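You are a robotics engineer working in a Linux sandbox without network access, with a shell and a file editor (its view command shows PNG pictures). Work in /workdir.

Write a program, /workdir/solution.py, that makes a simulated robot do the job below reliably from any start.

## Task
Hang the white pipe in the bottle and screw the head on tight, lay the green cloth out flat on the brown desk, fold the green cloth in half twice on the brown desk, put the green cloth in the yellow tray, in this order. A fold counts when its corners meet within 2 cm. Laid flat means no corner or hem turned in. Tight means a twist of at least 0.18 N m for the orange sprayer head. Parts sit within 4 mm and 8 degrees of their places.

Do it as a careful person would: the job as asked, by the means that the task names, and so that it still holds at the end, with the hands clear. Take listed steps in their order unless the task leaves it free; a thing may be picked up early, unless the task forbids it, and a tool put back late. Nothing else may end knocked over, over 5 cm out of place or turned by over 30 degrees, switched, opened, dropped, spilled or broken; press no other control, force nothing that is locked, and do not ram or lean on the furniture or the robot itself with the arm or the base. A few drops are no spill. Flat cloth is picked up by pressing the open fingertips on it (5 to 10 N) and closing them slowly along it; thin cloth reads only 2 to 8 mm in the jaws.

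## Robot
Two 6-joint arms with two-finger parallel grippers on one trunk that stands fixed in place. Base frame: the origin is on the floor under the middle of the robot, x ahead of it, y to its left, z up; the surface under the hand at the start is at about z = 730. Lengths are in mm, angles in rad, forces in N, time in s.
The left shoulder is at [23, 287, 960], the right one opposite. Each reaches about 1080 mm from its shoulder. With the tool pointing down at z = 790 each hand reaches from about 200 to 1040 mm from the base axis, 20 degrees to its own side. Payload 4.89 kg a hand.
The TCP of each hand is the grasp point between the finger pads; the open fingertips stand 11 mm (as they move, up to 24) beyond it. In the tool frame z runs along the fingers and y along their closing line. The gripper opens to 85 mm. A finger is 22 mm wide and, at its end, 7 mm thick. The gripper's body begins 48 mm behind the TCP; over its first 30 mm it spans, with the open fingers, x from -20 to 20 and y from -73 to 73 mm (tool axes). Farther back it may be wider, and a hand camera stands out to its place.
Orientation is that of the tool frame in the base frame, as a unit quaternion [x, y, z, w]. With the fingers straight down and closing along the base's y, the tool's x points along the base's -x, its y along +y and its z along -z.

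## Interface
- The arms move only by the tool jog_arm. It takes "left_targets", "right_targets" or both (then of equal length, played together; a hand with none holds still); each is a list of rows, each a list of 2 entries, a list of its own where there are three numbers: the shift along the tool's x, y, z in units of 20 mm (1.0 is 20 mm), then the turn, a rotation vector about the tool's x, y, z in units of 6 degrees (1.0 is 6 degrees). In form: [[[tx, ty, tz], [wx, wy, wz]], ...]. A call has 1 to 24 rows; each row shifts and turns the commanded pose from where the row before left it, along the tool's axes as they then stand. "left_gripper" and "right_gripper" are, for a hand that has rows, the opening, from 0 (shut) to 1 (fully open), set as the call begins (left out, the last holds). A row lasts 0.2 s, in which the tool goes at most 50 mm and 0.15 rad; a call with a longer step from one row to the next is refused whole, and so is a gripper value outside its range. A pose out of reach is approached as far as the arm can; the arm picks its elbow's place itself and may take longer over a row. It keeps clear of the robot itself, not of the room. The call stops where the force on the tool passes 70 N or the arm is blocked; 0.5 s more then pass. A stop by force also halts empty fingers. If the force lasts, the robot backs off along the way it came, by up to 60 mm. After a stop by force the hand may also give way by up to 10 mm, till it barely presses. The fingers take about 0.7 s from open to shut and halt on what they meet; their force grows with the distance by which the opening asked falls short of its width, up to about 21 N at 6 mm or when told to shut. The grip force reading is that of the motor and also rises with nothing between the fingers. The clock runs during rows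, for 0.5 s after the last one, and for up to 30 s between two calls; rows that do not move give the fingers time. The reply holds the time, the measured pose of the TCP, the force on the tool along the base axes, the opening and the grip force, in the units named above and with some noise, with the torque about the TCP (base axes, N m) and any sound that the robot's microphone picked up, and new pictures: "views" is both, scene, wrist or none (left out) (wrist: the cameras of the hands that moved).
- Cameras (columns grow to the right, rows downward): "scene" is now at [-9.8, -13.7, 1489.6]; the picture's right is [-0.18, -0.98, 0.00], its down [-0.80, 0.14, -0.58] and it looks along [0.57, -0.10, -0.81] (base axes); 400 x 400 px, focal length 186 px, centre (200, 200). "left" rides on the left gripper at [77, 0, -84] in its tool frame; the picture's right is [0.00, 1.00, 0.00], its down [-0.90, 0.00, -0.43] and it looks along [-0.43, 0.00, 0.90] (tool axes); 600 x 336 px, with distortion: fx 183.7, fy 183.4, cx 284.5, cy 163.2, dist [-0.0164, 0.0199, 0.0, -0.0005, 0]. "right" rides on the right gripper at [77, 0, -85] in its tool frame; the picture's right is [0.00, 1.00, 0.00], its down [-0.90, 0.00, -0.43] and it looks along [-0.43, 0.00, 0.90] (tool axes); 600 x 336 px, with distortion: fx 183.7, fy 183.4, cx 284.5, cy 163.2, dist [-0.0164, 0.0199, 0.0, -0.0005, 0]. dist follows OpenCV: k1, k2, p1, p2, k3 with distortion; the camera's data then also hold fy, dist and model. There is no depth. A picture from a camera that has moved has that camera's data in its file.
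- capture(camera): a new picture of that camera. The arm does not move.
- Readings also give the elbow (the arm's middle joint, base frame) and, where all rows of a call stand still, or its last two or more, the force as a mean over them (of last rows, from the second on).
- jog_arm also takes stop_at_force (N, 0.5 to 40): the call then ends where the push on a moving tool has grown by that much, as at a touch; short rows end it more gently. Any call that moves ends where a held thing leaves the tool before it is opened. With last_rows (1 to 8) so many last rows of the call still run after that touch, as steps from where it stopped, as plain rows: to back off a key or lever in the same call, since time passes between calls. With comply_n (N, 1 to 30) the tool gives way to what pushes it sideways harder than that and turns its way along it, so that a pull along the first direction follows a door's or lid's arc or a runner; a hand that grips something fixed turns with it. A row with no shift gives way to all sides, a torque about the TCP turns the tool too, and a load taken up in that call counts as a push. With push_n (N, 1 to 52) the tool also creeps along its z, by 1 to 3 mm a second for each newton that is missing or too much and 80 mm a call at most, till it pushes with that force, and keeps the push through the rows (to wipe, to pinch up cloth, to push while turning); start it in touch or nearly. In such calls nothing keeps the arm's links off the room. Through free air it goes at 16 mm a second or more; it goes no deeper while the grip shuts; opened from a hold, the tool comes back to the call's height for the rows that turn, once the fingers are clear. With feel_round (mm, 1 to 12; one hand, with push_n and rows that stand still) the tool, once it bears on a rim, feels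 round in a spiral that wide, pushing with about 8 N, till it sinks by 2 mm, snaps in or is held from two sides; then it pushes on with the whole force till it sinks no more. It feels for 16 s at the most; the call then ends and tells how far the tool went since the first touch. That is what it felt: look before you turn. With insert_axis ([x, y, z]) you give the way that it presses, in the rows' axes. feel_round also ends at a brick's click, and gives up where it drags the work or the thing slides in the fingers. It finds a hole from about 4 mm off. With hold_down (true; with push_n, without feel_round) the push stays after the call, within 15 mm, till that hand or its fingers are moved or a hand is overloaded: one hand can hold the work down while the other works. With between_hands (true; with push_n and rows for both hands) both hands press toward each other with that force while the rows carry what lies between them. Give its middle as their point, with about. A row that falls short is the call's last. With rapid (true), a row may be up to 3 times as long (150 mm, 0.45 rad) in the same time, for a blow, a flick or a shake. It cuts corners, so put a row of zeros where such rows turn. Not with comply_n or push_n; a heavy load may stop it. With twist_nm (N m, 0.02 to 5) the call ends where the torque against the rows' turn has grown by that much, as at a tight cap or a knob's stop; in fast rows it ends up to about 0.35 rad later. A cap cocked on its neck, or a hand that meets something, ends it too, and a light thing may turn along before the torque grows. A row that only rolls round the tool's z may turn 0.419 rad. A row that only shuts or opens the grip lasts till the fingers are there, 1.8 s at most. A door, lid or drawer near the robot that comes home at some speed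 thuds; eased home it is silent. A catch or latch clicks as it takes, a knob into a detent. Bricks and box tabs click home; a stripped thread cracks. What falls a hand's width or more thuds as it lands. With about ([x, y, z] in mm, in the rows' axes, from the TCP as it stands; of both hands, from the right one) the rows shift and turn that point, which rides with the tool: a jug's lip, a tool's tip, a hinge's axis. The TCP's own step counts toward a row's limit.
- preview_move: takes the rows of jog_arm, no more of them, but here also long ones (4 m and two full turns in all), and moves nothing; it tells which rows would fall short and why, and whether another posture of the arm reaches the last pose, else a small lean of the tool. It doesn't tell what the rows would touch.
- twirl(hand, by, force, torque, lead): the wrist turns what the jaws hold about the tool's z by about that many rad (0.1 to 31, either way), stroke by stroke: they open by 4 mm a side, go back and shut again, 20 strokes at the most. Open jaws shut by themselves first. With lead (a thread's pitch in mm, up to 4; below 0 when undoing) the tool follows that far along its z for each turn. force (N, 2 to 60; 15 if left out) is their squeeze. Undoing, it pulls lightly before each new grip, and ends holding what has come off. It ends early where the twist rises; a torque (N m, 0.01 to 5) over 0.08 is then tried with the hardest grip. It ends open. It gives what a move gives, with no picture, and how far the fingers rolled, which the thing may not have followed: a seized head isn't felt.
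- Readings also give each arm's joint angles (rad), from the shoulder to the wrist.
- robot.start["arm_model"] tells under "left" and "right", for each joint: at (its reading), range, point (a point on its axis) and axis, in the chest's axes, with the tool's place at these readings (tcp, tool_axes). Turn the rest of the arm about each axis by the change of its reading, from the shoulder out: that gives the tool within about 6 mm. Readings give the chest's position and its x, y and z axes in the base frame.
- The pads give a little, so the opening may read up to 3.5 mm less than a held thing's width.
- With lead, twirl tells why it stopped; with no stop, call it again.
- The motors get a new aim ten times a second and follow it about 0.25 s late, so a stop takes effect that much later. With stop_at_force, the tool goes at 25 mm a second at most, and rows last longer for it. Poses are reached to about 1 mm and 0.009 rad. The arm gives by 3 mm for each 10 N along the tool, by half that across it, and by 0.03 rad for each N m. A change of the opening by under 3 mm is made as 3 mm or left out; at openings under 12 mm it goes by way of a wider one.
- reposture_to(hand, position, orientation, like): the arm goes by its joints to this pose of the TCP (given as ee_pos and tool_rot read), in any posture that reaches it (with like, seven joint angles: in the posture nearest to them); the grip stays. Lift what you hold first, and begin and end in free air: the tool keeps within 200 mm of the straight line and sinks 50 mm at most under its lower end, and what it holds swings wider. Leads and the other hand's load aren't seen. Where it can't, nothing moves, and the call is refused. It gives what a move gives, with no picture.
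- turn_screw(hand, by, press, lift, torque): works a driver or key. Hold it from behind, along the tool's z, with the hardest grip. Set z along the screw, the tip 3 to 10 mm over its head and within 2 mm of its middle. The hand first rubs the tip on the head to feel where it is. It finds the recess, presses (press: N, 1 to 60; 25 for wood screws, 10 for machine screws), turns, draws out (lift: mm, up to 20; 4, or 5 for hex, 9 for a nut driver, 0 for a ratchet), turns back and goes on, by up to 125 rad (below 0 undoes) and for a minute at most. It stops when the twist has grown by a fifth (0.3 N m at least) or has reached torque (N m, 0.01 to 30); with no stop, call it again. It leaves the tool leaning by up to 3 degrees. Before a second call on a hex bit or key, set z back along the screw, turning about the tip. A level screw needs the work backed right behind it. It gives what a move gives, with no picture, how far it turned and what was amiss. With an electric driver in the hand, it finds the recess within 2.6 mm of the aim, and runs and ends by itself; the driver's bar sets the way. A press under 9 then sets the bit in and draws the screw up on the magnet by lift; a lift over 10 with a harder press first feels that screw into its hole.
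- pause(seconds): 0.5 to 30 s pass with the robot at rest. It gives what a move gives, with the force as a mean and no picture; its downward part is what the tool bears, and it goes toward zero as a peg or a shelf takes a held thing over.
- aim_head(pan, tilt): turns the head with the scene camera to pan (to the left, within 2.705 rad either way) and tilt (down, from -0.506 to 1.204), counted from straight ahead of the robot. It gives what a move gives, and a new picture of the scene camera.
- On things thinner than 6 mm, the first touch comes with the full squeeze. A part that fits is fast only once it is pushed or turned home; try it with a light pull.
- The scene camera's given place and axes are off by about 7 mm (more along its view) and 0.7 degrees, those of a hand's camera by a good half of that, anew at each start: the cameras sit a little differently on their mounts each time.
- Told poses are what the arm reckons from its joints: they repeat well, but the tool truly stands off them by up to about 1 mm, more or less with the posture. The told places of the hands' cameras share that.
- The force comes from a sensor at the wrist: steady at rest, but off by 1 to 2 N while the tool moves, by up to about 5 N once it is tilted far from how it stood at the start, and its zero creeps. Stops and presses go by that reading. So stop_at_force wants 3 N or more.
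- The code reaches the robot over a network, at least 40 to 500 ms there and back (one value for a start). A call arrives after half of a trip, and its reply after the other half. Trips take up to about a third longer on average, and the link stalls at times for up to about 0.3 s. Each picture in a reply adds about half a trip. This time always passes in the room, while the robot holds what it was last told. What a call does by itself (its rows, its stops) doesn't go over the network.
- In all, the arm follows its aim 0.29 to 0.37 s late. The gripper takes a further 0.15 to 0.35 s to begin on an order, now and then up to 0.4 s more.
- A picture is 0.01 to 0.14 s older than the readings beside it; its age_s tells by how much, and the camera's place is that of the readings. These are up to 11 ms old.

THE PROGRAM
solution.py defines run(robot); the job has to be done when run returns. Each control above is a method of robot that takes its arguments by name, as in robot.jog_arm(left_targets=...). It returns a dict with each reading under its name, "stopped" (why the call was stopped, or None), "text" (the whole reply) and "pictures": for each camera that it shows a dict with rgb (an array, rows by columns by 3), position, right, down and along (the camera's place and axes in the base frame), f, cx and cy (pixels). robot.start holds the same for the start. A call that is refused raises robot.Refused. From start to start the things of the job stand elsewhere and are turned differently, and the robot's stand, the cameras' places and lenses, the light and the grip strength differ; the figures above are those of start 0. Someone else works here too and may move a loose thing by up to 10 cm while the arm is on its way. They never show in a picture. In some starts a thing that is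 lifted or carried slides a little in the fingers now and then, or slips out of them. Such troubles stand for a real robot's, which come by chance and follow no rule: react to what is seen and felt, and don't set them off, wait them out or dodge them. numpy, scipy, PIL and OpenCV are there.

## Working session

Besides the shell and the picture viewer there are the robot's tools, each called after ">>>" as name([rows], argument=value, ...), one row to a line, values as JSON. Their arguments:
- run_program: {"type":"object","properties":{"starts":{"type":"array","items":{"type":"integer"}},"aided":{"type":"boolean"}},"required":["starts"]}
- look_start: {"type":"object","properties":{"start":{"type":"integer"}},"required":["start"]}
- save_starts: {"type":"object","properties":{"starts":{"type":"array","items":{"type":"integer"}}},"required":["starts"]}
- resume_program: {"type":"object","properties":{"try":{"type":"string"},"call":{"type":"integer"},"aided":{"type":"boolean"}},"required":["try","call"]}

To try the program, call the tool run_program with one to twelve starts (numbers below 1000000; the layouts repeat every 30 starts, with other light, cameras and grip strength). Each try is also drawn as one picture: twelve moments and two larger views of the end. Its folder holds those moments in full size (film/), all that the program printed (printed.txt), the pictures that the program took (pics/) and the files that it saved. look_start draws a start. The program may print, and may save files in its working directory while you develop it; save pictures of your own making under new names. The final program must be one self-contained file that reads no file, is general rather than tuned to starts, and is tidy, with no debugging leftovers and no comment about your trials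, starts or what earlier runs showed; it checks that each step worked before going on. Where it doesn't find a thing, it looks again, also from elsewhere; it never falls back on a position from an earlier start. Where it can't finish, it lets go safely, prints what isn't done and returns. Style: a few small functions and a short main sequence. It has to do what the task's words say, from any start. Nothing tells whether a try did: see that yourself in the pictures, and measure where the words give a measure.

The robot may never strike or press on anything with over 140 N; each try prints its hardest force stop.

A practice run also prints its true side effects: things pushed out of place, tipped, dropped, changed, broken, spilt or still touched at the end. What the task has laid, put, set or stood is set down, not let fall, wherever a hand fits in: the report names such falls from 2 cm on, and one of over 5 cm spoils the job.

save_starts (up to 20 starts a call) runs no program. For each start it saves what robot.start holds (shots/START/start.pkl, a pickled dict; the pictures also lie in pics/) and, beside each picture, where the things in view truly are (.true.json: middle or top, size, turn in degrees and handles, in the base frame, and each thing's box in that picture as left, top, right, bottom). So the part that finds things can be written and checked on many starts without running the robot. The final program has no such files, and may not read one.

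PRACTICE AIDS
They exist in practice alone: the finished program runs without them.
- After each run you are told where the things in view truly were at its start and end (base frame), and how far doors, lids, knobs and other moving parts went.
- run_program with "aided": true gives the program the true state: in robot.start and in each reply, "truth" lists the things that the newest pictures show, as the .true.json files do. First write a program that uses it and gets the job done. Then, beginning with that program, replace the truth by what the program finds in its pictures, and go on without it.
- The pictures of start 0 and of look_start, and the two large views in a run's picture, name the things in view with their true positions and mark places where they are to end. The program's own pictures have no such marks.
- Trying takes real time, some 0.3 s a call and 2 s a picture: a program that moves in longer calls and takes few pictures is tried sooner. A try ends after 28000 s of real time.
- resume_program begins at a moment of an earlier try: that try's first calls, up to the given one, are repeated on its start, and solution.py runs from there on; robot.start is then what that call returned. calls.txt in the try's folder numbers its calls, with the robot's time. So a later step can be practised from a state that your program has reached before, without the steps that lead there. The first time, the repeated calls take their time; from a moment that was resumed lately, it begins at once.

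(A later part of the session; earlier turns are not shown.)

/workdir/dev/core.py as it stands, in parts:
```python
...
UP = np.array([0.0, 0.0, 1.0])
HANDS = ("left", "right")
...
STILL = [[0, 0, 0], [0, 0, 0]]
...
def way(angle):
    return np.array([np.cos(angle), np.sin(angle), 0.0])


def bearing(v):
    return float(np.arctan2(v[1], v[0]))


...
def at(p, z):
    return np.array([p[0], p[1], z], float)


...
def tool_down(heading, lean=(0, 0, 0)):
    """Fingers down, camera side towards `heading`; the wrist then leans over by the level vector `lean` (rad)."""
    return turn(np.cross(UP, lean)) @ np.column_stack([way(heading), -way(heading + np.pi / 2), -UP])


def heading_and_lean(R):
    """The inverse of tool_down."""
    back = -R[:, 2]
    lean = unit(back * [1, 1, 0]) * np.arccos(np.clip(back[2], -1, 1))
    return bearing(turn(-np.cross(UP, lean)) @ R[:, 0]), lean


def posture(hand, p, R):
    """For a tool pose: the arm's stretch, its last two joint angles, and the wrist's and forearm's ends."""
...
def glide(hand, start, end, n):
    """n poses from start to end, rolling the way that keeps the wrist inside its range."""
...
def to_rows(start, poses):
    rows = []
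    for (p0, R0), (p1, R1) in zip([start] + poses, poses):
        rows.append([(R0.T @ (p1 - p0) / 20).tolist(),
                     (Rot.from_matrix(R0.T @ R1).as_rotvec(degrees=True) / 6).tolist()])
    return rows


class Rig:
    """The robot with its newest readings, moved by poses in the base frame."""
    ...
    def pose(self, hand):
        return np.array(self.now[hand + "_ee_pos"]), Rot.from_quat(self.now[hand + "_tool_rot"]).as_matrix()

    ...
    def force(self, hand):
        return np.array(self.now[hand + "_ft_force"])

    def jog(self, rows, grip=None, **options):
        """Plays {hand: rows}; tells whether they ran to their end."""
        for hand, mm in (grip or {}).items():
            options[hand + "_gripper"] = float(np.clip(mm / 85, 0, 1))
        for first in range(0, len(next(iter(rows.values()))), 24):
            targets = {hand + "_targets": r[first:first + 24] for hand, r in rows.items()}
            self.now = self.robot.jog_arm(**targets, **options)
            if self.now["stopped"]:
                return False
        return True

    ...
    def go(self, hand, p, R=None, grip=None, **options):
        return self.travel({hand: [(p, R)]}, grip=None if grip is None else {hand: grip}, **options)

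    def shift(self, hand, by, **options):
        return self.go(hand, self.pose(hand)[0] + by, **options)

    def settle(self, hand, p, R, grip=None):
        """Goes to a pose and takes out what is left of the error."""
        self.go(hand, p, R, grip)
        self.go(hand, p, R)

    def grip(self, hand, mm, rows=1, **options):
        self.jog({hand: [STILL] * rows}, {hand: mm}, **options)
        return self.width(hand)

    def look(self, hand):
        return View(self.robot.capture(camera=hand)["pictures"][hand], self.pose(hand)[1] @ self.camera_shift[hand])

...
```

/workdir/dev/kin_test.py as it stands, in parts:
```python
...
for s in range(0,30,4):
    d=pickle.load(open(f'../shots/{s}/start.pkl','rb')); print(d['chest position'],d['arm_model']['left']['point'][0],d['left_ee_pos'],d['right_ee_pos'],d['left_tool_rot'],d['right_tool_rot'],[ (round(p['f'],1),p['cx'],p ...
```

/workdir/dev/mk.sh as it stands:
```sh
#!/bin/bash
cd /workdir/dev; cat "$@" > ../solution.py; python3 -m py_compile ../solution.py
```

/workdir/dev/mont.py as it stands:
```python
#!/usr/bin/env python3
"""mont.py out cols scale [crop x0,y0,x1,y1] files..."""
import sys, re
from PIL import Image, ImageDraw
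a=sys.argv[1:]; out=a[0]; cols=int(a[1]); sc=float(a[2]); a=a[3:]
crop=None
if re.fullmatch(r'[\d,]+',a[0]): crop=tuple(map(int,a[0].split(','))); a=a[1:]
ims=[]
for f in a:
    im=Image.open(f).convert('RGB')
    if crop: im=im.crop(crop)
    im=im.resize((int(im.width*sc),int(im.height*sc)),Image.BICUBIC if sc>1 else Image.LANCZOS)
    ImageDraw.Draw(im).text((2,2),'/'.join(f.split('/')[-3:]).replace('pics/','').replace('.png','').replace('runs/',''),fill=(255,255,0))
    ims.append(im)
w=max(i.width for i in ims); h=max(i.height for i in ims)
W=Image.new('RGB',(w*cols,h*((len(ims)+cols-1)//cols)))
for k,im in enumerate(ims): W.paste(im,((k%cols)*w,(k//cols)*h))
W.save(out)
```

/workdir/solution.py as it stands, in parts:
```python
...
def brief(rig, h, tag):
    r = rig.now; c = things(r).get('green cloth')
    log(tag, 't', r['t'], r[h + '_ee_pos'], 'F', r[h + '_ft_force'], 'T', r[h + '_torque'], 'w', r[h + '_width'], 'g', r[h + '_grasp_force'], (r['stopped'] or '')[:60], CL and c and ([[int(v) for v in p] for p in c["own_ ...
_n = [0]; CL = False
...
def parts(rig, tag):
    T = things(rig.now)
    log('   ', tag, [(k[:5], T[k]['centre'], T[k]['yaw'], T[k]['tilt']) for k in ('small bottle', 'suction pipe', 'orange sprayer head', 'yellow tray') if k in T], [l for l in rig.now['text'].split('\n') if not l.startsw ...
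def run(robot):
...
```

View /workdir/tmp/m.png

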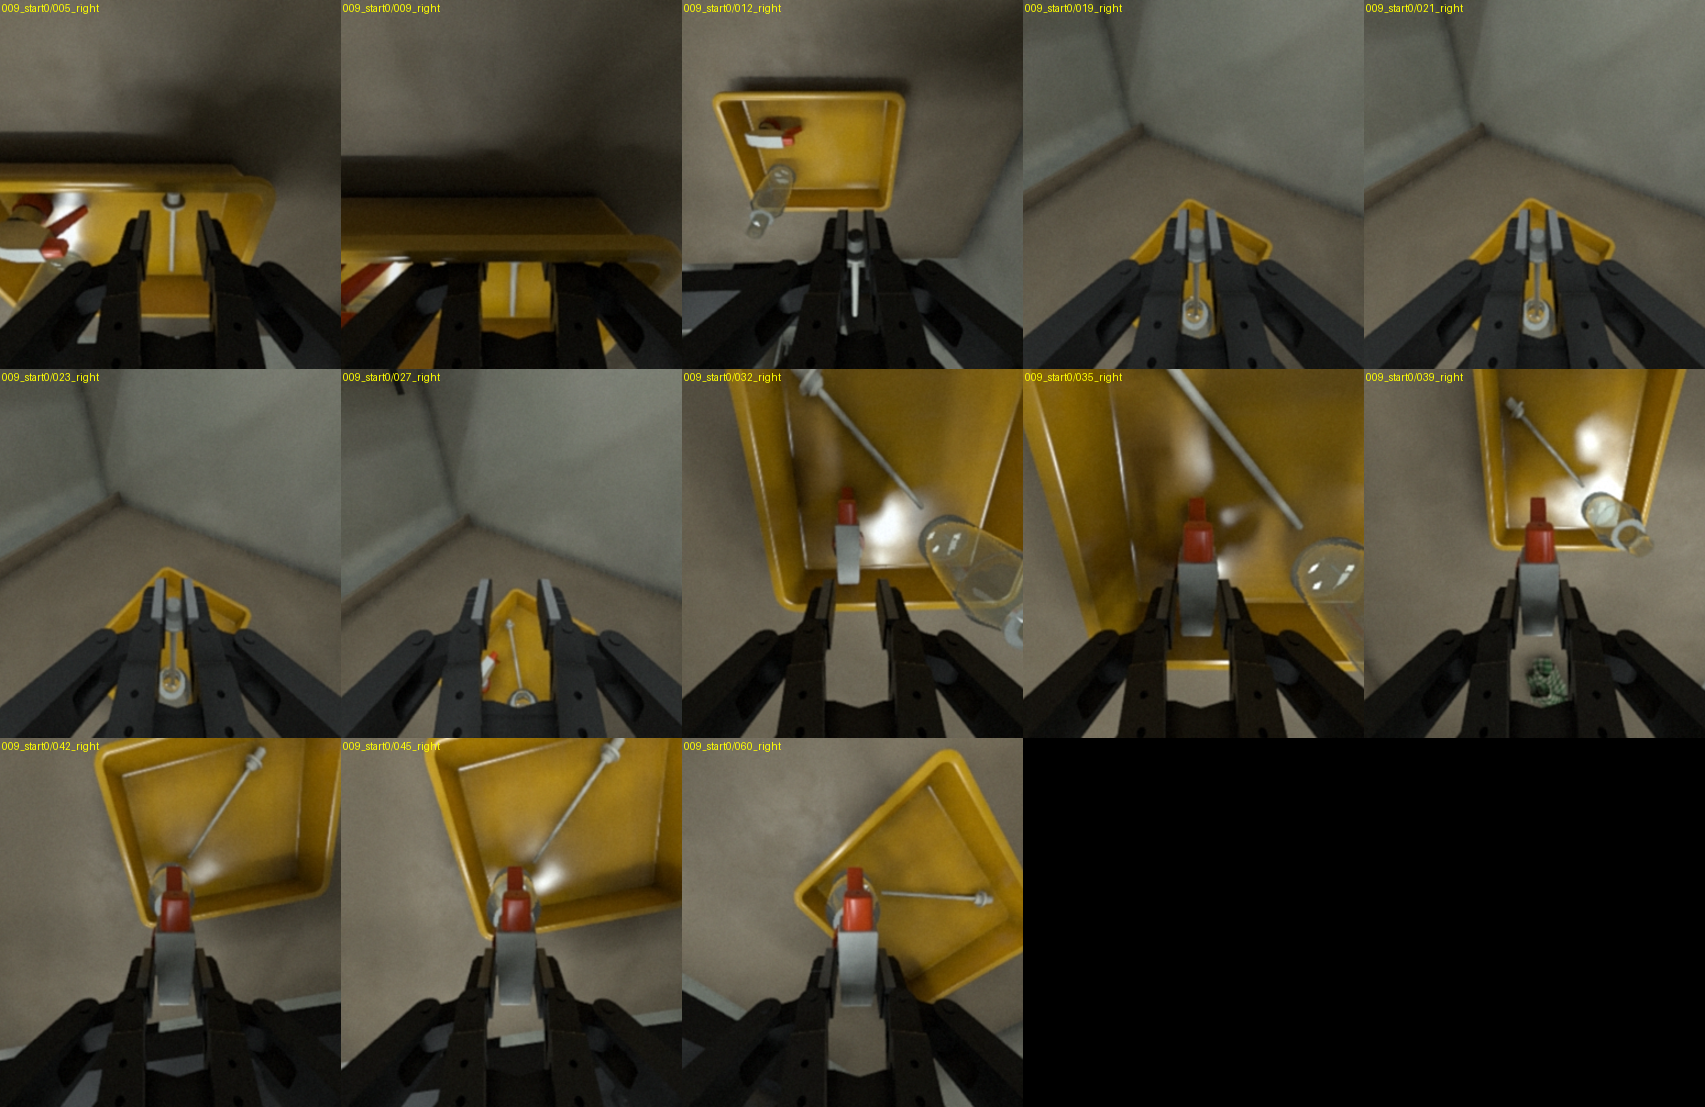

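```bash
cd /workdir/dev; cat > dbg.py <<'EOF'
import pickle, os, sys, time, traceback
def things(r):
    return {x['name']: x for x in r.get('truth') or []}
def fmt(x):
    if isinstance(x, np.ndarray): return str(np.round(x, 1).tolist())
    if isinstance(x, (float, np.floating)): return '%.2f' % x
    return str(x)
def log(*a):
    with open('log.txt', 'a') as f: print(*[fmt(x) for x in a], file=f)
def extra(r):
    return [l[:200] for l in r['text'].split('\n') if not l.startswith(('left_', 'right_', 'chest', 'head pan', 't:', 'right joints', 'left joints', 'stops so far'))]
def truth_line(r):
    T = things(r); out = []
    for k in ('small bottle', 'suction pipe', 'orange sprayer head', 'yellow tray'):
        if k in T: out.append('%s %s y%d t%d' % (k.split()[-1], [int(v) for v in T[k]['centre']], T[k]['yaw'], T[k]['tilt']))
    c = T.get('green cloth')
    if c: out.append('cloth %s %.2f top %d' % ([[int(v) for v in p] for p in c['own_corners']], c['lies_open'], c['top_z']))
    return out
class Spy:
    def __init__(s, robot):
        s.r = robot; s.start = robot.start; s.Refused = robot.Refused; s.n = 0; s.seen = {}; s.last = robot.start; s.truth = things(robot.start)
    def __getattr__(s, name):
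        def call(**kw):
            r = getattr(s.r, name)(**kw); s.n += 1
            f = sys._getframe(1); who = []
            while f is not None:
                if f.f_code.co_filename.endswith('solution.py') and f.f_code.co_name not in ('jog', 'travel', 'go', 'shift', 'run', 'look', 'main', '<listcomp>'): who.append(f.f_code.co_name)
                f = f.f_back
            who = '<'.join(who[:3])
            s.truth.update(things(r))
            if name == 'capture':
                cam = kw['camera']
                pickle.dump(dict(pic=r['pictures'][cam], truth=things(r), who=who, cam=cam, now={k: v for k, v in s.last.items() if k.startswith(('left_', 'right_'))}), open('c%03d.pkl' % s.n, 'wb'))
                log('#%d' % s.n, 'capture', cam, who)
            elif 't' in r and 'left_ee_pos' in r:
                s.last = r
                hs = [h for h in HANDS if h + '_targets' in kw or kw.get('hand') == h]
                log('#%d' % s.n, 't%.0f' % r['t'], who, {k: v for k, v in kw.items() if not k.endswith('_targets')} or '', *['%s %s F%s Tz%.2f w%.1f g%.0f' % (h[0], r[h + '_ee_pos'], [round(v) for v in r[h + '_ft_force']], r[h + '_torque'][2], r[h + '_width'], r[h + '_grasp_force']) for h in hs], *extra(r))
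            else: log('#%d' % s.n, name, who, r['text'][:300].replace('\n', ' | '))
            new = [l for l in truth_line(r) if s.seen.get(l.split()[0]) != l]
            for l in new: s.seen[l.split()[0]] = l
            if new: log('      =', *new)
            return r
        return call

EOF
cat > e5.py <<'EOF'
def preview(rig, hand, route):
    poses = [rig.pose(hand)]
    for goal in route:
        poses += glide(hand, poses[-1], goal, 22 // len(route))
    return rig.robot.preview_move(**{hand + '_targets': to_rows(poses[0], poses[1:])})
def run(robot):
    robot = Spy(robot)
    rig = Rig(robot); T = things(robot.start); h = 'right'
    bo = np.array(T['small bottle']['centre']); pi = np.array(T['suction pipe']['centre']); he = np.array(T['orange sprayer head']['centre'])
    th = np.radians(T['yellow tray']['yaw']); psi = th - np.pi / 2
    d = -way(psi) * np.cos(0.07) - UP * np.sin(0.07)
    F = pi - 65 * d
    R = tool_down(psi, way(psi) * 0.2)
    g = F - d * 14; p = g - R[:, 2] * 13
    rig.go('left', [450, 400, 1100])
    rig.go(h, at(p, 1000), R, grip=30)
    rig.settle(h, p - R[:, 2] * 60, R)
    rig.settle(h, p, R)
    rig.grip(h, 0, 3)
    p0, R0 = rig.pose(h); Ft = R0.T @ (F - p0); dt = R0.T @ d; log(Ft, dt)
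    rig.go(h, at(p, 1000)); rig.look(h)
    rig.go(h, at(bo, 1070), tool_down(np.pi))
    good = []
    for rel in np.radians([180, 150, 120, 90, 60, 30, -30, -45, -60, -90, -120, -150]):
        hd = bearing(bo - [60, -420, 0]) + rel
        R = tool_down(hd, -way(hd) * np.arctan2(-dt[0], dt[2]))
        log('rel', np.degrees(rel), *posture(h, at(bo, 1060), R))
        r = preview(rig, h, [(at(bo, 1070), tool_down(hd)), (at(bo, 1044) - R @ Ft, R), (at(bo, 886) - R @ Ft, R)])
    log({k: v for k, v in r.items() if k != 'truth'})
    hd = bearing(bo - [60, -420, 0]) + np.radians(180)
    R = tool_down(hd, -way(hd) * np.arctan2(-dt[0], dt[2]))
    rig.go(h, at(bo, 1070), tool_down(hd))
    rig.settle(h, at(bo, 884 + 160) - R @ Ft, R); rig.look(h)
    bo = np.array(robot.truth['small bottle']['centre'])
    rig.go(h, at(bo, 884 + 60) - R @ Ft, R, step=10); rig.look(h)
    rig.go(h, at(bo, 884 + 4) - R @ Ft, R, step=8); rig.look(h)
    rig.grip(h, 35, 2)
    rig.shift(h, [0, 0, 70]); rig.look(h)
    # head
    axis = he + 14.5 * way(th)
    R = tool_down(th + np.pi)
    if abs(posture(h, at(axis, 790), R)[2]) > 2.0: R = tool_down(th)
    rig.go(h, at(axis, 1000), R, grip=50)
    rig.settle(h, at(axis, 850), R); rig.look(h)
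    rig.settle(h, at(axis, 785), R); rig.look(h)
    rig.grip(h, 0, 3)
    rig.go(h, at(axis, 970)); rig.look(h)
    R0 = tool_down(bearing(bo - [60, -420, 0]) - 0.6)
    bo = np.array(robot.truth['small bottle']['centre'])
    rig.settle(h, at(bo, 965), R0); rig.look(h)
    rig.go(h, at(bo, 900), R0, step=4, stop_at_force=5)
    rig.jog({h: [STILL] * 5}, push_n=20)
    for stroke in range(4):
        for i in range(5):
            rig.jog({h: [[[0, 0, 0], [0, 0, 1.25]]] * 8 + [STILL] * 3}, push_n=20, twist_nm=0.3)
            if rig.now['stopped']: break
        if rig.now['stopped']: break
        p, R = rig.pose(h)
        rig.jog({h: [[[0, 0, -0.3], [0, 0, 0]]]}); rig.grip(h, 60, 2)
        rig.go(h, at(bo, p[2] + 45)); 
        hd = heading_and_lean(R)[0]
        for k in (1, 2): rig.go(h, at(bo, p[2] + 45), tool_down(hd + k * np.pi / 2))
        rig.settle(h, at(bo, p[2]), tool_down(hd + np.pi)); rig.grip(h, 0, 3)
        rig.jog({h: [STILL] * 5}, push_n=20)
        for i in range(3):
            rig.jog({h: [[[0, 0, 0], [0, 0, 1.25]]] * 8 + [STILL] * 3}, push_n=20, twist_nm=0.3)
            if rig.now['stopped']: break
        break
    rig.look(h)
EOF
./mk.sh core.py dbg.py e5.py
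```

```text
(no output)
```

>>> run_program(starts=[0], aided=true)

```text
start 0: the program ran to its end; ended at 101 s after 66 calls; force stops 0; side effects: round tube is still touched; picture: runs/010_start0/film.png
truly, at the start (base frame, mm): small bottle middle [513.0, -252.0, 809.0], turned 88.0 degrees; suction pipe middle [563.0, -395.0, 741.0], turned 88.0 degrees; orange sprayer head middle [613.0, -270.0, 764.0], turned 88.0 degrees; green cloth middle [594.0, 196.0, 753.0], its own corners [[619.0, 189.0, 734.0], [629.0, 97.0, 747.0], [576.0, 127.0, 737.0], [641.0, 296.0, 732.0]], 19% lying open; brown desk top [613.0, -95.0, 730.0], turned -90.0 degrees; round tray top [566.0, -333.0, 734.0], turned 88.0 degrees; yellow tray middle [566.0, -333.0, 756.0], turned 88.0 degrees
truly, at the end (base frame, mm): small bottle middle [520.0, -259.0, 809.0], turned 60.0 degrees; suction pipe middle [520.0, -259.0, 823.0], turned -118.0 degrees; orange sprayer head middle [581.0, -315.0, 764.0], turned 82.0 degrees; green cloth middle [594.0, 196.0, 753.0], its own corners [[619.0, 189.0, 734.0], [629.0, 97.0, 747.0], [576.0, 127.0, 737.0], [641.0, 296.0, 732.0]], 19% lying open; brown desk top [613.0, -95.0, 730.0], turned -90.0 degrees; round tray top [567.0, -340.0, 734.0], turned 87.0 degrees; yellow tray middle [567.0, -340.0, 756.0], turned 87.0 degrees
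```

```bash
cd /workdir; R=$(ls -d runs/* | tail -1); cat $R/log.txt | sed 's/\.0\b//g' | cut -c1-330;  dev/mont.py tmp/m.png 5 1.1 130,0,440,336 $(ls $R/pics/*.png | tail -n +4)
```

```text
#1 t2   l [449.8, 399.3, 1100.3] F[0, 0, 0] Tz0.01 w85.2 g0
      = bottle [513, -252, 809] y88 t0 pipe [563, -395, 741] y88 t86 head [613, -270, 764] y88 t0 tray [566, -333, 756] y88 t0 cloth [[619, 189, 734], [629, 97, 747], [576, 127, 737], [641, 296, 732]] 0.19 top 801
#2 t8  {'right_gripper': 0.35294117647058826} r [643.7, -397.8, 1000.3] F[0, 0, 0] Tz-0.01 w30.5 g0
#3 t9 settle  r [657, -398.3, 817.8] F[0, 0, 0] Tz0.00 w30.5 g0
#4 t10 settle  r [656.8, -398.5, 817.8] F[0, -1, 0] Tz-0.02 w30.5 g0
#5 t12 settle  r [643.8, -397.7, 760.3] F[0, -1, 0] Tz-0.01 w30.5 g0
#6 t13 settle  r [644.4, -397.8, 759] F[0, 0, 0] Tz-0.01 w30.5 g0
#7 t15 grip {'right_gripper': 0} r [644.6, -397.5, 759.7] F[0, 0, 2] Tz-0.01 w10.8 g21
      = bottle [515, -257, 809] y87 t0 pipe [562, -393, 742] y88 t87 head [615, -277, 764] y87 t0 tray [566, -340, 756] y87 t0
[-13.7, 0.3, 17.1] [-1, -0, 0.3]
#8 t17   r [644.3, -398.3, 999.5] F[0, -1, 0] Tz-0.03 w10.8 g21
      = pipe [561, -394, 982] y88 t87
#9 capture right 
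#10 t22   r [513.3, -252.2, 1070.5] F[0, -1, 0] Tz0.01 w10.8 g20
      = pipe [591, -253, 1037] y-88 t75
rel 180.00 725.62 1.75 -0.05 [732, -170.8, 1123.2] [726.9, -300.4, 1219.6]
#11 preview_move preview every row is in reach
rel 150.00 705.41 1.42 0.04 [743.3, -291.2, 1123.2] [715.9, -418, 1219.7]
#12 preview_move preview every row is in reach
      = pipe [590, -253, 1037] y-88 t75
rel 120.00 643.54 1.08 0.14 [692.9, -401.1, 1123.2] [640.6, -520.5, 1218.8]
#13 preview_move preview every row is in reach
rel 90.00 544.70 0.74 0.30 [594.2, -471, 1123.2] [514.6, -577.3, 1215.5]
#14 preview_move preview every row is in reach
rel 60.00 406.53 0.40 0.69 [473.8, -482.3, 1123.2] [356.4, -564.7, 1197.7]
#15 preview_move preview every row is in reach
rel 30.00 218.80 0.33 2.22 [363.9, -431.9, 1123.2] [232.3, -505.1, 1064.7]
#16 preview_move preview every row is in reach
rel -30.00 253.38 2.02 -3.01 [282.7, -212.8, 1123.2] [291.7, -342.8, 1027.5]
#17 preview_move preview every row is in reach
rel -45.00 301.77 2.41 -2.83 [300.7, -154.6, 1123.2] [320.8, -285.9, 1031.2]
#18 preview_move preview every row is in reach
rel -60.00 344.73 2.71 -2.51 [333.1, -102.9, 1123.2] [344, -244.1, 1045.2]
#19 preview_move preview every row is in reach
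rel -90.00 491.78 2.81 -0.92 [431.8, -33, 1123.2] [429.7, -183.5, 1182]
#20 preview_move preview every row is in reach
rel -120.00 630.83 2.46 -0.34 [552.2, -21.7, 1123.2] [572.3, -153.8, 1214.2]
#21 preview_move preview every row is in reach
rel -150.00 701.47 2.10 -0.16 [662.1, -72.1, 1123.2] [674.6, -202.1, 1218.6]
#22 preview_move preview every row is in reach
{'stopped': None, 'text': 'every row is in reach', 'every row is in reach': '', 'pictures': {}}
#23 t26   r [512.6, -252.2, 1069.3] F[0, 0, 0] Tz0.00 w10.8 g20
      = pipe [586, -226, 1036] y-68 t75
#24 t28 settle  r [525.2, -247.2, 1063] F[-1, -2, 2] Tz-0.17 w10.8 g21
      = pipe [515, -253, 979] y-59 t2
#25 t29 settle  r [525.2, -247.5, 1061.1] F[-1, -2, 2] Tz-0.14 w10.8 g21
      = pipe [514, -253, 977] y-60 t1
#26 capture right 
#27 t32   r [527.2, -253.5, 961.2] F[-1, -2, 1] Tz-0.13 w10.8 g20
      = pipe [516, -259, 877] y-60 t1
#28 capture right 
#29 t35   r [526.8, -252.5, 906.9] F[-1, -2, 6] Tz-0.14 w10.8 g21
      = pipe [515, -258, 823] y-60 t1
#30 capture right 
#31 t37 grip {'right_gripper': 0.4117647058823529} r [526.7, -252.4, 905.8] F[-1, -2, 2] Tz-0.17 w35.5 g0
      = pipe [515, -257, 823] y-60 t0
#32 t38   r [526.9, -252.6, 976.5] F[-1, -3, 2] Tz-0.27 w35.5 g0
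#33 capture right 
#34 t41  {'right_gripper': 0.5882352941176471} r [613.6, -255.6, 999.5] F[0, 0, 0] Tz0.00 w50.8 g0
#35 t43 settle  r [613.5, -254.8, 849.8] F[0, 0, 0] Tz0.01 w50.5 g0
      = head [593, -301, 764] y85 t0
#36 t44 settle  r [613.4, -256.2, 849.8] F[0, 0, 0] Tz0.01 w50.8 g0
      = head [580, -315, 764] y82 t0
#37 capture right 
#38 t45 settle  r [613.5, -255, 785.7] F[0, 0, 1] Tz0.00 w50.8 g0
#39 t46 settle  r [613.3, -255.9, 784.8] F[0, 0, 0] Tz0.01 w50.8 g0
#40 capture right 
#41 t48 grip {'right_gripper': 0} r [613.2, -255.9, 784] F[0, 0, 0] Tz0.00 w0 g15
#42 t50   r [613.3, -255.5, 970.3] F[0, 0, 0] Tz-0.01 w0 g15
#43 capture right 
#44 t53 settle  r [514.9, -256.8, 964.8] F[0, 0, 0] Tz0.00 w0 g16
#45 t54 settle  r [515, -256.8, 964.8] F[0, 0, 0] Tz0.00 w0 g15
#46 capture right 
#47 t58  {'stop_at_force': 5} r [515.5, -256.6, 923.5] F[0, 0, 2] Tz0.00 w0 g11 stopped in row 13 (right hand): the force on the tool changed by as much as was asked; the commanded pose now lies on the row's line, as far along as the tool got
      = bottle [516, -257, 809] y87 t0
#48 t60  {'push_n': 20} r [516.1, -256.6, 923.3] F[-1, 0, 20] Tz0.01 w0 g11
#49 t62  {'push_n': 20, 'twist_nm': 0.3} r [516.6, -256.5, 923] F[0, -1, 19] Tz0.01 w0 g11
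      = bottle [516, -256, 809] y85 t0 pipe [516, -256, 823] y-74 t0
#50 t66  {'push_n': 20, 'twist_nm': 0.3} r [516.7, -256.5, 922.9] F[-1, -1, 22] Tz0.01 w0 g11
      = bottle [517, -256, 809] y82 t1 pipe [517, -256, 823] y-85 t1 tray [567, -340, 756] y87 t0
#51 t68  {'push_n': 20, 'twist_nm': 0.3} r [516.2, -256.8, 922.9] F[-1, 0, 19] Tz-0.01 w0 g11
      = bottle [517, -256, 809] y79 t0 pipe [518, -255, 823] y-88 t0
#52 t72  {'push_n': 20, 'twist_nm': 0.3} r [516, -256.6, 923.2] F[-1, 0, 19] Tz0.01 w0 g11
      = bottle [518, -256, 809] y76 t0 pipe [519, -255, 823] y-91 t0
#53 t74  {'push_n': 20, 'twist_nm': 0.3} r [516.5, -256.2, 923.2] F[0, 2, 19] Tz0.01 w0 g11
      = bottle [520, -257, 809] y70 t1 pipe [520, -256, 823] y-97 t1 head [581, -315, 764] y82 t0
#54 t76   r [515.6, -256.9, 923.8] F[1, 1, 6] Tz0.00 w0 g10
      = bottle [519, -257, 809] y70 t1 pipe [519, -257, 823] y-97 t1
#55 t78 grip {'right_gripper': 0.7058823529411765} r [515.5, -256.8, 923.9] F[0, 0, 0] Tz-0.01 w60 g0
      = bottle [521, -258, 810] y70 t2 pipe [521, -258, 824] y-97 t2
#56 t79   r [514.1, -257.2, 964.5] F[0, 0, 0] Tz0.00 w60 g0
      = bottle [520, -256, 809] y70 t0 pipe [520, -256, 823] y-97 t0
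#57 t82   r [516, -257.1, 968.5] F[0, 0, 0] Tz-0.01 w60 g0
#58 t85   r [514.4, -256.9, 968.2] F[0, 0, 0] Tz0.00 w60 g0
#59 t87 settle  r [514.6, -257.3, 923.6] F[0, 0, 0] Tz0.00 w60 g0
#60 t88 settle  r [515.8, -257.7, 923.7] F[0, 0, 1] Tz0.00 w60 g0
#61 t90 grip {'right_gripper': 0} r [515.6, -257.1, 923.5] F[0, 0, 2] Tz-0.01 w0 g16
      = pipe [519, -255, 823] y-97 t0
#62 t92  {'push_n': 20} r [516.3, -256.5, 923] F[-1, 0, 19] Tz0.00 w0 g11
      = pipe [520, -255, 823] y-97 t0
#63 t95  {'push_n': 20, 'twist_nm': 0.3} r [516.8, -256.6, 923] F[0, 0, 19] Tz0.01 w0 g11
      = bottle [520, -257, 809] y68 t0 pipe [521, -256, 823] y-110 t0
#64 t98  {'push_n': 20, 'twist_nm': 0.3} r [517, -256.1, 922.8] F[0, 2, 20] Tz-0.01 w0 g11
      = bottle [521, -258, 809] y64 t1 pipe [521, -257, 823] y-113 t1
#65 t101  {'push_n': 20, 'twist_nm': 0.3} r [517.4, -256.1, 922.9] F[1, 1, 19] Tz0.00 w0 g11
      = bottle [520, -259, 809] y60 t1 pipe [520, -259, 823] y-118 t1
#66 capture right 
```

```bash
cd /workdir/dev; cat > e6.py <<'EOF'
def run(robot):
    robot = Spy(robot)
    rig = Rig(robot); h = 'right'
    rig.shift(h, [0, 0, 80]); rig.look(h)
    T = robot.truth
    bo = np.array(T['small bottle']['centre']); he = np.array(T['orange sprayer head']['centre']); th = np.radians(T['orange sprayer head']['yaw'])
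    axis = he + 14.5 * way(th)
    R = tool_down(th + np.pi)
    rig.settle(h, at(axis, 850), R); rig.look(h)
    rig.settle(h, at(axis, 785), R); rig.look(h)
    rig.grip(h, 0, 3)
    rig.go(h, at(axis, 970)); rig.look(h)
    R0 = tool_down(bearing(bo - [60, -420, 0]) - 0.6)
    bo = np.array(robot.truth['small bottle']['centre'])
    rig.settle(h, at(bo, 965), R0); rig.look(h)
    rig.go(h, at(bo, 900), R0, step=4, stop_at_force=5)
    rig.jog({h: [STILL] * 5}, push_n=20)
    for stroke in range(4):
        for i in range(5 if stroke == 0 else 3):
            rig.jog({h: [[[0, 0, 0], [0, 0, 2.5]]] * 4 + [STILL] * 3}, push_n=20, twist_nm=0.3)
            if rig.now['stopped']: break
        if rig.now['stopped']: break
        p, R = rig.pose(h)
        rig.jog({h: [[[0, 0, -0.3], [0, 0, 0]]]}); rig.grip(h, 60, 2)
        rig.go(h, at(bo, p[2] + 45)); 
        hd = heading_and_lean(R)[0]
        rig.settle(h, at(bo, p[2] + 45), tool_down(hd + np.pi))
        rig.settle(h, at(bo, p[2]), tool_down(hd + np.pi)); rig.grip(h, 0, 3)
        rig.jog({h: [STILL] * 5}, push_n=20)
    rig.jog({h: [STILL] * 5})
    rig.look(h)
    for i in range(4):
        rig.jog({h: [[[0, 0, 0], [0, 0, 0.25]]] * 4 + [STILL] * 4}, push_n=20)
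EOF
./mk.sh core.py dbg.py e6.py
```

```text
(no output)
```

>>> resume_program(try="010_start0", call=36, aided=true)

```text
start 0: the program ran to its end; ended at 174 s after 72 calls; force stops 0; side effects: round head is still touched; picture: runs/011_start0/film.png
truly, at the start (base frame, mm): small bottle middle [513.0, -252.0, 809.0], turned 88.0 degrees; suction pipe middle [563.0, -395.0, 741.0], turned 88.0 degrees; orange sprayer head middle [613.0, -270.0, 764.0], turned 88.0 degrees; green cloth middle [594.0, 196.0, 753.0], its own corners [[619.0, 189.0, 734.0], [629.0, 97.0, 747.0], [576.0, 127.0, 737.0], [641.0, 296.0, 732.0]], 19% lying open; brown desk top [613.0, -95.0, 730.0], turned -90.0 degrees; round tray top [566.0, -333.0, 734.0], turned 88.0 degrees; yellow tray middle [566.0, -333.0, 756.0], turned 88.0 degrees
truly, at the end (base frame, mm): small bottle middle [516.0, -254.0, 809.0], turned -51.0 degrees; suction pipe middle [516.0, -254.0, 823.0], turned 161.0 degrees; orange sprayer head middle [502.0, -260.0, 902.0], turned 23.0 degrees; green cloth middle [594.0, 196.0, 753.0], its own corners [[619.0, 189.0, 734.0], [629.0, 97.0, 747.0], [576.0, 127.0, 737.0], [641.0, 296.0, 732.0]], 19% lying open; brown desk top [613.0, -95.0, 730.0], turned -90.0 degrees; round tray top [567.0, -340.0, 734.0], turned 87.0 degrees; yellow tray middle [567.0, -340.0, 756.0], turned 87.0 degrees
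```

```bash
cd /workdir; R=$(ls -d runs/* | tail -1); cat $R/log.txt | sed 's/\.0\b//g' | cut -c1-230;  dev/mont.py tmp/m.png 5 1.1 130,0,440,336 $(ls runs/010*/pics/*.png | tail -n +4 | head -5) $(ls $R/pics/*.png | tail -n 5)
```

```text
#1 t45   r [613.1, -256.2, 930.4] F[0, 0, 0] Tz-0.01 w50.8 g0
      = bottle [515, -257, 809] y87 t0 pipe [515, -257, 823] y-60 t0 head [580, -315, 764] y82 t0 tray [566, -340, 756] y87 t0 cloth [[619, 189, 734], [629, 97, 747], [576, 127, 737], [641, 296, 732]] 0.19 top 801
#2 capture right 
#3 t47 settle  r [582.1, -300.6, 849.8] F[1, 0, 0] Tz0.01 w50.8 g0
#4 t48 settle  r [582.1, -300.7, 849.8] F[0, 0, 0] Tz0.00 w50.8 g0
#5 capture right 
#6 t49 settle  r [581.2, -300.7, 785.1] F[0, 0, 0] Tz0.00 w50.8 g0
      = bottle [513, -255, 809] y85 t0 pipe [514, -257, 823] y-62 t0
#7 t50 settle  r [582.6, -299.8, 785.1] F[0, 0, 0] Tz0.00 w50.8 g0
#8 capture right 
#9 t52 grip {'right_gripper': 0} r [582.5, -299.8, 785] F[0, 0, 0] Tz0.00 w24.8 g21
#10 t54   r [580.7, -300.6, 969.9] F[0, 0, 0] Tz-0.01 w24.8 g21
      = head [579, -316, 949] y82 t0
#11 capture right 
#12 t58 settle  r [513.8, -255.1, 964.6] F[0, 0, 0] Tz0.01 w24.8 g21
      = head [529, -259, 944] y166 t0
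#13 t58 settle  r [512.7, -254.9, 964.7] F[0, 0, 0] Tz0.00 w24.8 g21
      = head [528, -259, 944] y165 t0
#14 capture right 
#15 t62  {'stop_at_force': 5} r [513.2, -254.9, 928.7] F[0, 0, 2] Tz0.01 w24.8 g20 stopped in row 12 (right hand): the force on the tool changed by as much as was asked; the commanded pose now lies on the row's line, as far along 
      = bottle [514, -255, 809] y85 t0 pipe [514, -256, 823] y-62 t0 head [528, -259, 908] y165 t0
#16 t63  {'push_n': 20} r [513.9, -254.7, 928.5] F[0, 0, 19] Tz0.01 w24.8 g20
      = head [529, -259, 908] y165 t0
#17 t66  {'push_n': 20, 'twist_nm': 0.3} r [514, -255.1, 927.6] F[0, 0, 19] Tz0.01 w24.8 g21
      = bottle [514, -255, 809] y84 t0 pipe [514, -256, 823] y-63 t0 head [519, -270, 907] y106 t0
#18 t68  {'push_n': 20, 'twist_nm': 0.3} r [514.5, -254.4, 927.2] F[0, 0, 20] Tz0.01 w24.8 g21
      = bottle [514, -255, 809] y83 t0 pipe [515, -255, 823] y-64 t0 head [504, -266, 907] y46 t0
#19 t70  {'push_n': 20, 'twist_nm': 0.3} r [514.3, -254.7, 926.3] F[0, 0, 19] Tz0.01 w24.8 g21
      = bottle [515, -255, 809] y83 t0 pipe [515, -256, 823] y-64 t0 head [500, -251, 906] y-14 t0
#20 t72  {'push_n': 20, 'twist_nm': 0.3} r [514.5, -255.3, 925.8] F[0, 0, 19] Tz-0.01 w24.8 g21
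      = bottle [515, -255, 809] y82 t0 pipe [515, -256, 823] y-65 t0 head [511, -240, 906] y-74 t0
#21 t74  {'push_n': 20, 'twist_nm': 0.3} r [514.6, -255.1, 925.2] F[1, 0, 19] Tz0.01 w24.8 g20
      = pipe [515, -256, 823] y-66 t0 head [525, -244, 905] y-134 t0
#22 t75   r [513.7, -254.9, 925.5] F[1, 0, 5] Tz0.00 w24.8 g20
      = bottle [514, -255, 809] y82 t0 pipe [514, -256, 823] y-66 t0
#23 t78 grip {'right_gripper': 0.7058823529411765} r [513.6, -254.9, 925.7] F[0, 0, 0] Tz0.00 w60 g0
      = bottle [514, -255, 809] y81 t0
#24 t79   r [512.8, -255.5, 967.8] F[0, 0, 0] Tz-0.01 w60 g0
#25 t84 settle  r [512.5, -255, 969.9] F[0, 0, 0] Tz0.00 w60 g0
#26 t85 settle  r [513.5, -255.1, 969.8] F[0, 0, 0] Tz0.00 w60 g0
#27 t86 settle  r [513, -255.2, 925.7] F[0, 0, 1] Tz0.01 w60 g0
#28 t87 settle  r [512.8, -255.4, 925.5] F[0, 0, 1] Tz0.00 w60 g0
#29 t90 grip {'right_gripper': 0} r [512.8, -255.5, 925.5] F[0, 0, 0] Tz0.00 w24.8 g21
      = bottle [514, -255, 809] y82 t0 pipe [514, -255, 823] y-66 t0 head [525, -243, 906] y-134 t0
#30 t91  {'push_n': 20} r [514, -254.9, 924.9] F[0, 0, 19] Tz0.01 w24.8 g20
      = bottle [515, -254, 809] y82 t0 pipe [515, -255, 823] y-66 t0 head [526, -243, 905] y-134 t0
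#31 t94  {'push_n': 20, 'twist_nm': 0.3} r [514.4, -254.9, 924.3] F[0, 0, 22] Tz0.00 w24.8 g21
      = bottle [515, -255, 809] y81 t0 pipe [515, -256, 823] y-66 t0 head [531, -259, 904] y165 t0 tray [567, -340, 756] y87 t0
#32 t96  {'push_n': 20, 'twist_nm': 0.3} r [514.4, -254.6, 923.8] F[0, 1, 20] Tz0.02 w24.8 g20
      = bottle [515, -256, 809] y80 t0 pipe [515, -256, 823] y-67 t0 head [519, -271, 904] y106 t0
#33 t98  {'push_n': 20, 'twist_nm': 0.3} r [514, -255.2, 923.5] F[1, 1, 19] Tz0.01 w24.8 g21
      = bottle [514, -256, 809] y80 t1 pipe [514, -256, 823] y-67 t1 head [503, -267, 904] y46 t1
#34 t99   r [513.9, -255.1, 923.8] F[1, 0, 6] Tz0.01 w24.8 g21
      = bottle [514, -256, 809] y80 t0 pipe [514, -256, 823] y-67 t0 head [503, -267, 904] y46 t0 tray [566, -340, 756] y87 t0
#35 t101 grip {'right_gripper': 0.7058823529411765} r [513.8, -255.1, 923.9] F[0, 0, 0] Tz-0.01 w60 g0
      = bottle [514, -255, 809] y80 t0
#36 t102   r [511.7, -254.7, 966] F[0, 0, 0] Tz-0.01 w60 g0
#37 t108 settle  r [513.5, -255.6, 968.1] F[0, 0, 0] Tz-0.01 w60 g0
#38 t109 settle  r [513.6, -255.6, 968.1] F[0, 0, 0] Tz0.01 w60 g0
#39 t110 settle  r [513.1, -254.2, 923.9] F[0, 0, 1] Tz0.00 w60 g0
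#40 t111 settle  r [512.6, -255, 924] F[0, 0, 0] Tz0.00 w60 g0
#41 t113 grip {'right_gripper': 0} r [512.5, -254.9, 923.9] F[0, 0, 0] Tz0.00 w24.8 g21
      = head [502, -266, 904] y46 t0
#42 t115  {'push_n': 20} r [514.1, -254.8, 923.2] F[0, 0, 19] Tz0.00 w24.8 g21
      = bottle [515, -255, 809] y80 t0 pipe [514, -255, 823] y-67 t0 head [504, -266, 904] y46 t0
#43 t117  {'push_n': 20, 'twist_nm': 0.3} r [514, -255.1, 922.7] F[0, 1, 19] Tz0.00 w24.8 g21
      = bottle [515, -255, 809] y79 t0 pipe [515, -256, 823] y-68 t0 head [500, -252, 903] y-14 t0
#44 t119  {'push_n': 20, 'twist_nm': 0.3} r [514.2, -255, 921.8] F[0, 0, 22] Tz0.00 w24.8 g21
      = pipe [515, -256, 823] y-69 t0 head [510, -241, 903] y-74 t0 tray [567, -340, 756] y87 t0
#45 t121  {'push_n': 20, 'twist_nm': 0.3} r [514, -255.1, 921.3] F[0, 1, 21] Tz0.00 w24.8 g21
      = bottle [514, -255, 809] y78 t0 pipe [514, -256, 823] y-69 t0 head [525, -244, 902] y-134 t0 tray [566, -340, 756] y87 t0
#46 t122   r [513.5, -254.9, 921.5] F[2, 0, 6] Tz0.00 w24.8 g21
      = head [524, -244, 902] y-134 t0
#47 t124 grip {'right_gripper': 0.7058823529411765} r [513.4, -254.9, 921.7] F[0, 0, 0] Tz-0.01 w60 g0
      = head [525, -244, 903] y-134 t0
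#48 t126   r [512.5, -255.2, 963.9] F[0, 0, 0] Tz-0.03 w60 g0
#49 t131 settle  r [512.4, -255.3, 965.1] F[0, 0, 0] Tz0.01 w60 g0
#50 t132 settle  r [513.7, -255.6, 966.9] F[0, 1, 0] Tz0.00 w60 g0
#51 t133 settle  r [512.6, -255.1, 921.5] F[0, 0, 0] Tz0.01 w60 g0
#52 t134 settle  r [513, -254.6, 920.9] F[0, 1, 0] Tz0.00 w60 g0
#53 t136 grip {'right_gripper': 0} r [513, -254.6, 921] F[0, 0, 0] Tz0.00 w24.8 g21
      = bottle [514, -255, 809] y78 t1 pipe [514, -255, 823] y-69 t1 head [524, -243, 903] y-134 t1
#54 t138  {'push_n': 20} r [514.7, -254.2, 920.4] F[-1, 0, 19] Tz0.01 w24.8 g21
      = bottle [515, -254, 809] y78 t0 pipe [515, -255, 823] y-69 t0 head [526, -243, 902] y-134 t0
#55 t140  {'push_n': 20, 'twist_nm': 0.3} r [514.5, -254.6, 919.6] F[-1, 1, 19] Tz0.01 w24.8 g20
      = bottle [515, -255, 809] y77 t0 pipe [515, -255, 823] y-70 t0 head [530, -258, 902] y166 t0 tray [567, -340, 756] y87 t0
#56 t143  {'push_n': 20, 'twist_nm': 0.3} r [514.2, -254, 919.4] F[0, 0, 19] Tz0.01 w24.8 g21
      = bottle [515, -255, 809] y31 t0 pipe [514, -255, 823] y-116 t0 head [519, -269, 902] y107 t0
#57 t146  {'push_n': 20, 'twist_nm': 0.3} r [514.6, -254.1, 919.1] F[1, 0, 21] Tz0.01 w24.8 g21
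      = bottle [515, -255, 809] y-28 t0 pipe [515, -254, 823] y-175 t0 head [504, -266, 902] y47 t0 tray [566, -340, 756] y87 t0
#58 t147   r [514.1, -254.8, 919.1] F[1, 1, 6] Tz0.01 w24.8 g21
      = pipe [514, -255, 823] y-176 t0 head [503, -266, 902] y47 t0
#59 t149 grip {'right_gripper': 0.7058823529411765} r [514.1, -254.7, 919.3] F[0, 0, 0] Tz0.00 w60 g0
      = pipe [514, -254, 823] y-176 t0 head [504, -266, 902] y47 t0
#60 t150   r [512, -254.3, 961.2] F[0, 0, 0] Tz0.00 w60 g0
#61 t156 settle  r [512.5, -255.9, 963.2] F[0, 0, 0] Tz0.00 w60 g0
#62 t157 settle  r [513.8, -255, 964.2] F[0, 1, 0] Tz-0.02 w60 g0
#63 t158 settle  r [513.2, -254.8, 919.2] F[0, 1, 0] Tz0.01 w60 g0
#64 t159 settle  r [513.1, -254.8, 919.2] F[0, 1, 0] Tz0.01 w60 g0
#65 t161 grip {'right_gripper': 0} r [512.8, -254.8, 919.2] F[0, 0, 0] Tz0.00 w24.8 g21
      = bottle [514, -254, 809] y-28 t0 head [503, -265, 902] y47 t0
#66 t163  {'push_n': 20} r [513.9, -254.9, 918.6] F[-2, -1, 19] Tz0.01 w24.8 g21
      = bottle [515, -254, 809] y-28 t0 pipe [515, -254, 823] y-176 t0 head [505, -265, 902] y47 t0 tray [567, -340, 756] y87 t0
#67 t165   r [514.1, -254.8, 918.6] F[-1, -1, 19] Tz-0.01 w24.8 g21
#68 capture right 
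#69 t167  {'push_n': 20} r [514.2, -254.7, 918.6] F[0, 1, 19] Tz0.00 w24.8 g21
      = bottle [516, -254, 809] y-34 t0 pipe [515, -253, 823] y179 t0 head [504, -264, 902] y41 t0
#70 t170  {'push_n': 20} r [513.7, -254.9, 918.5] F[0, 1, 19] Tz0.00 w24.8 g21
      = bottle [515, -254, 809] y-40 t0 pipe [515, -254, 823] y173 t0 head [503, -263, 902] y35 t0
#71 t172  {'push_n': 20} r [514.1, -254.8, 918.4] F[1, 1, 22] Tz0.00 w24.8 g21
      = bottle [516, -254, 809] y-45 t0 pipe [516, -254, 823] y167 t0 head [502, -262, 902] y29 t0
#72 t174  {'push_n': 20} r [514.1, -254.6, 918.3] F[0, 0, 19] Tz0.01 w24.8 g20
      = bottle [516, -254, 809] y-51 t0 pipe [516, -254, 823] y161 t0 head [502, -260, 902] y23 t0
```

View /workdir/tmp/m.png

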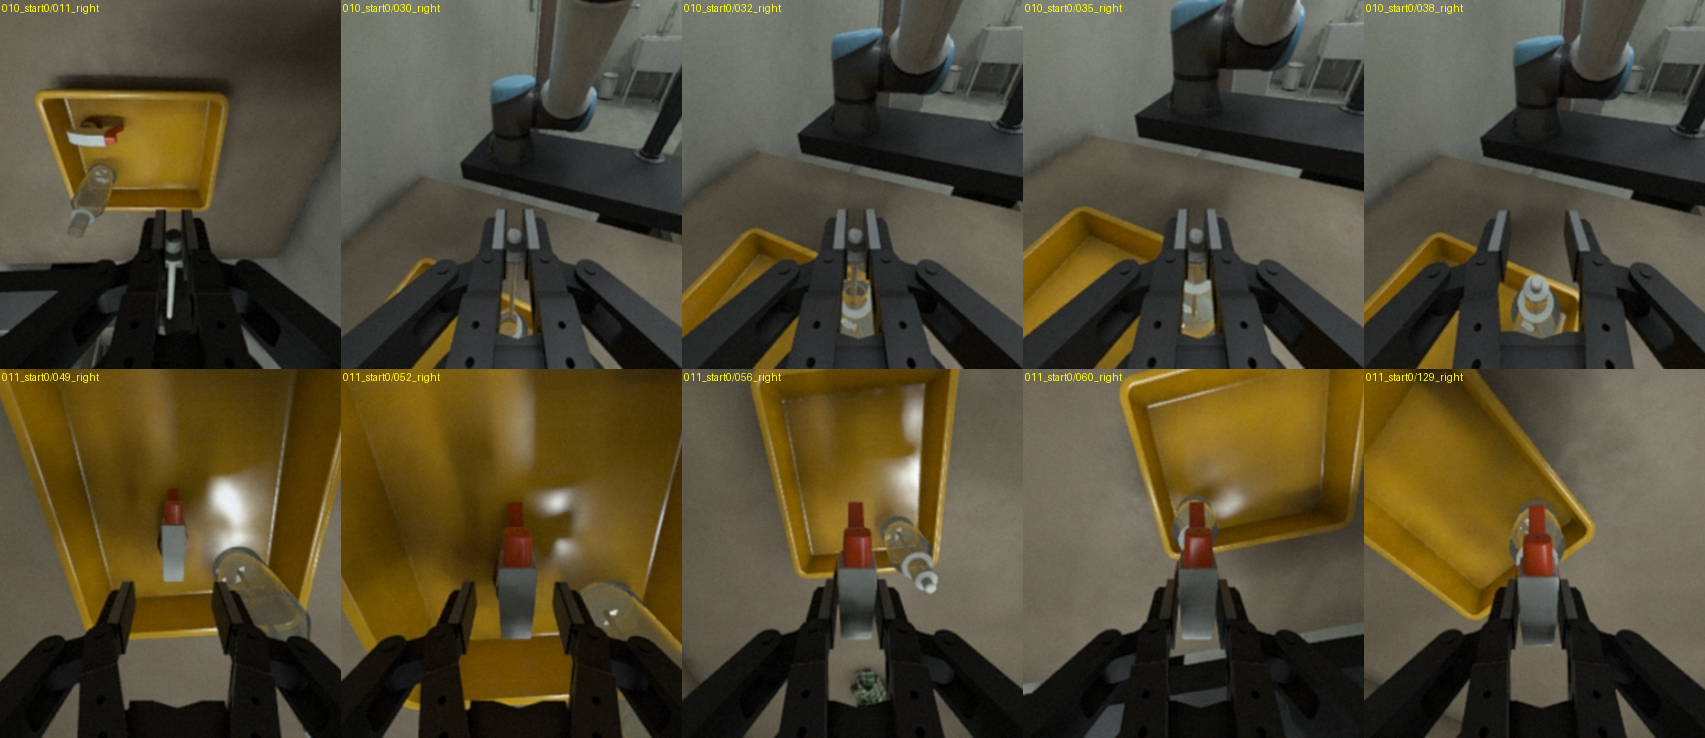

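```bash
cd /workdir/dev
cat > e7.py <<'EOF'
def run(robot):
    robot = Spy(robot)
    rig = Rig(robot); h = 'right'
    p, R = rig.pose(h); bo = np.array([514, -255, 809.])
    rig.jog({h: [[[0, 0, -0.3], [0, 0, 0]]]}); rig.grip(h, 60, 2)
    rig.go(h, at(bo, p[2] + 45))
    hd = heading_and_lean(R)[0]
    rig.go(h, at(bo, p[2] + 45), tool_down(hd + np.pi))
    rig.settle(h, at(bo, p[2]), tool_down(hd + np.pi)); rig.grip(h, 0, 3)
    rig.jog({h: [[[0, 0, 0], [0, 0, 3]]] * 5}, push_n=8)
    a = bearing(bo - [60, 420, 0]) - 0.15
    RL = tool_down(a + np.pi, -way(a) * np.radians(62))
    pl = at(bo, 812) - RL[:, 2] * 8
    log(*posture('left', pl, RL))
    rig.go('left', pl - RL[:, 2] * 120 + [0, 0, 60], RL); rig.look('left')
    rig.go('left', pl - RL[:, 2] * 60, RL); rig.look('left')
    rig.go('left', pl, RL, step=10, stop_at_force=6); rig.look('left'); rig.look('right')
    robot.aim_head(pan=-0.4, tilt=0.9)
    rig.grip('left', 0, 3)
    for i in range(14):
        rig.jog({h: [[[0, 0, 0], [0, 0, 0.25 if i else 1]]] * 4 + [STILL] * 3}, push_n=8)
        log('   left T', rig.now['left_torque'], 'right T', rig.now['right_torque'])
EOF
./mk.sh core.py dbg.py e7.py
```

```text
(no output)
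```

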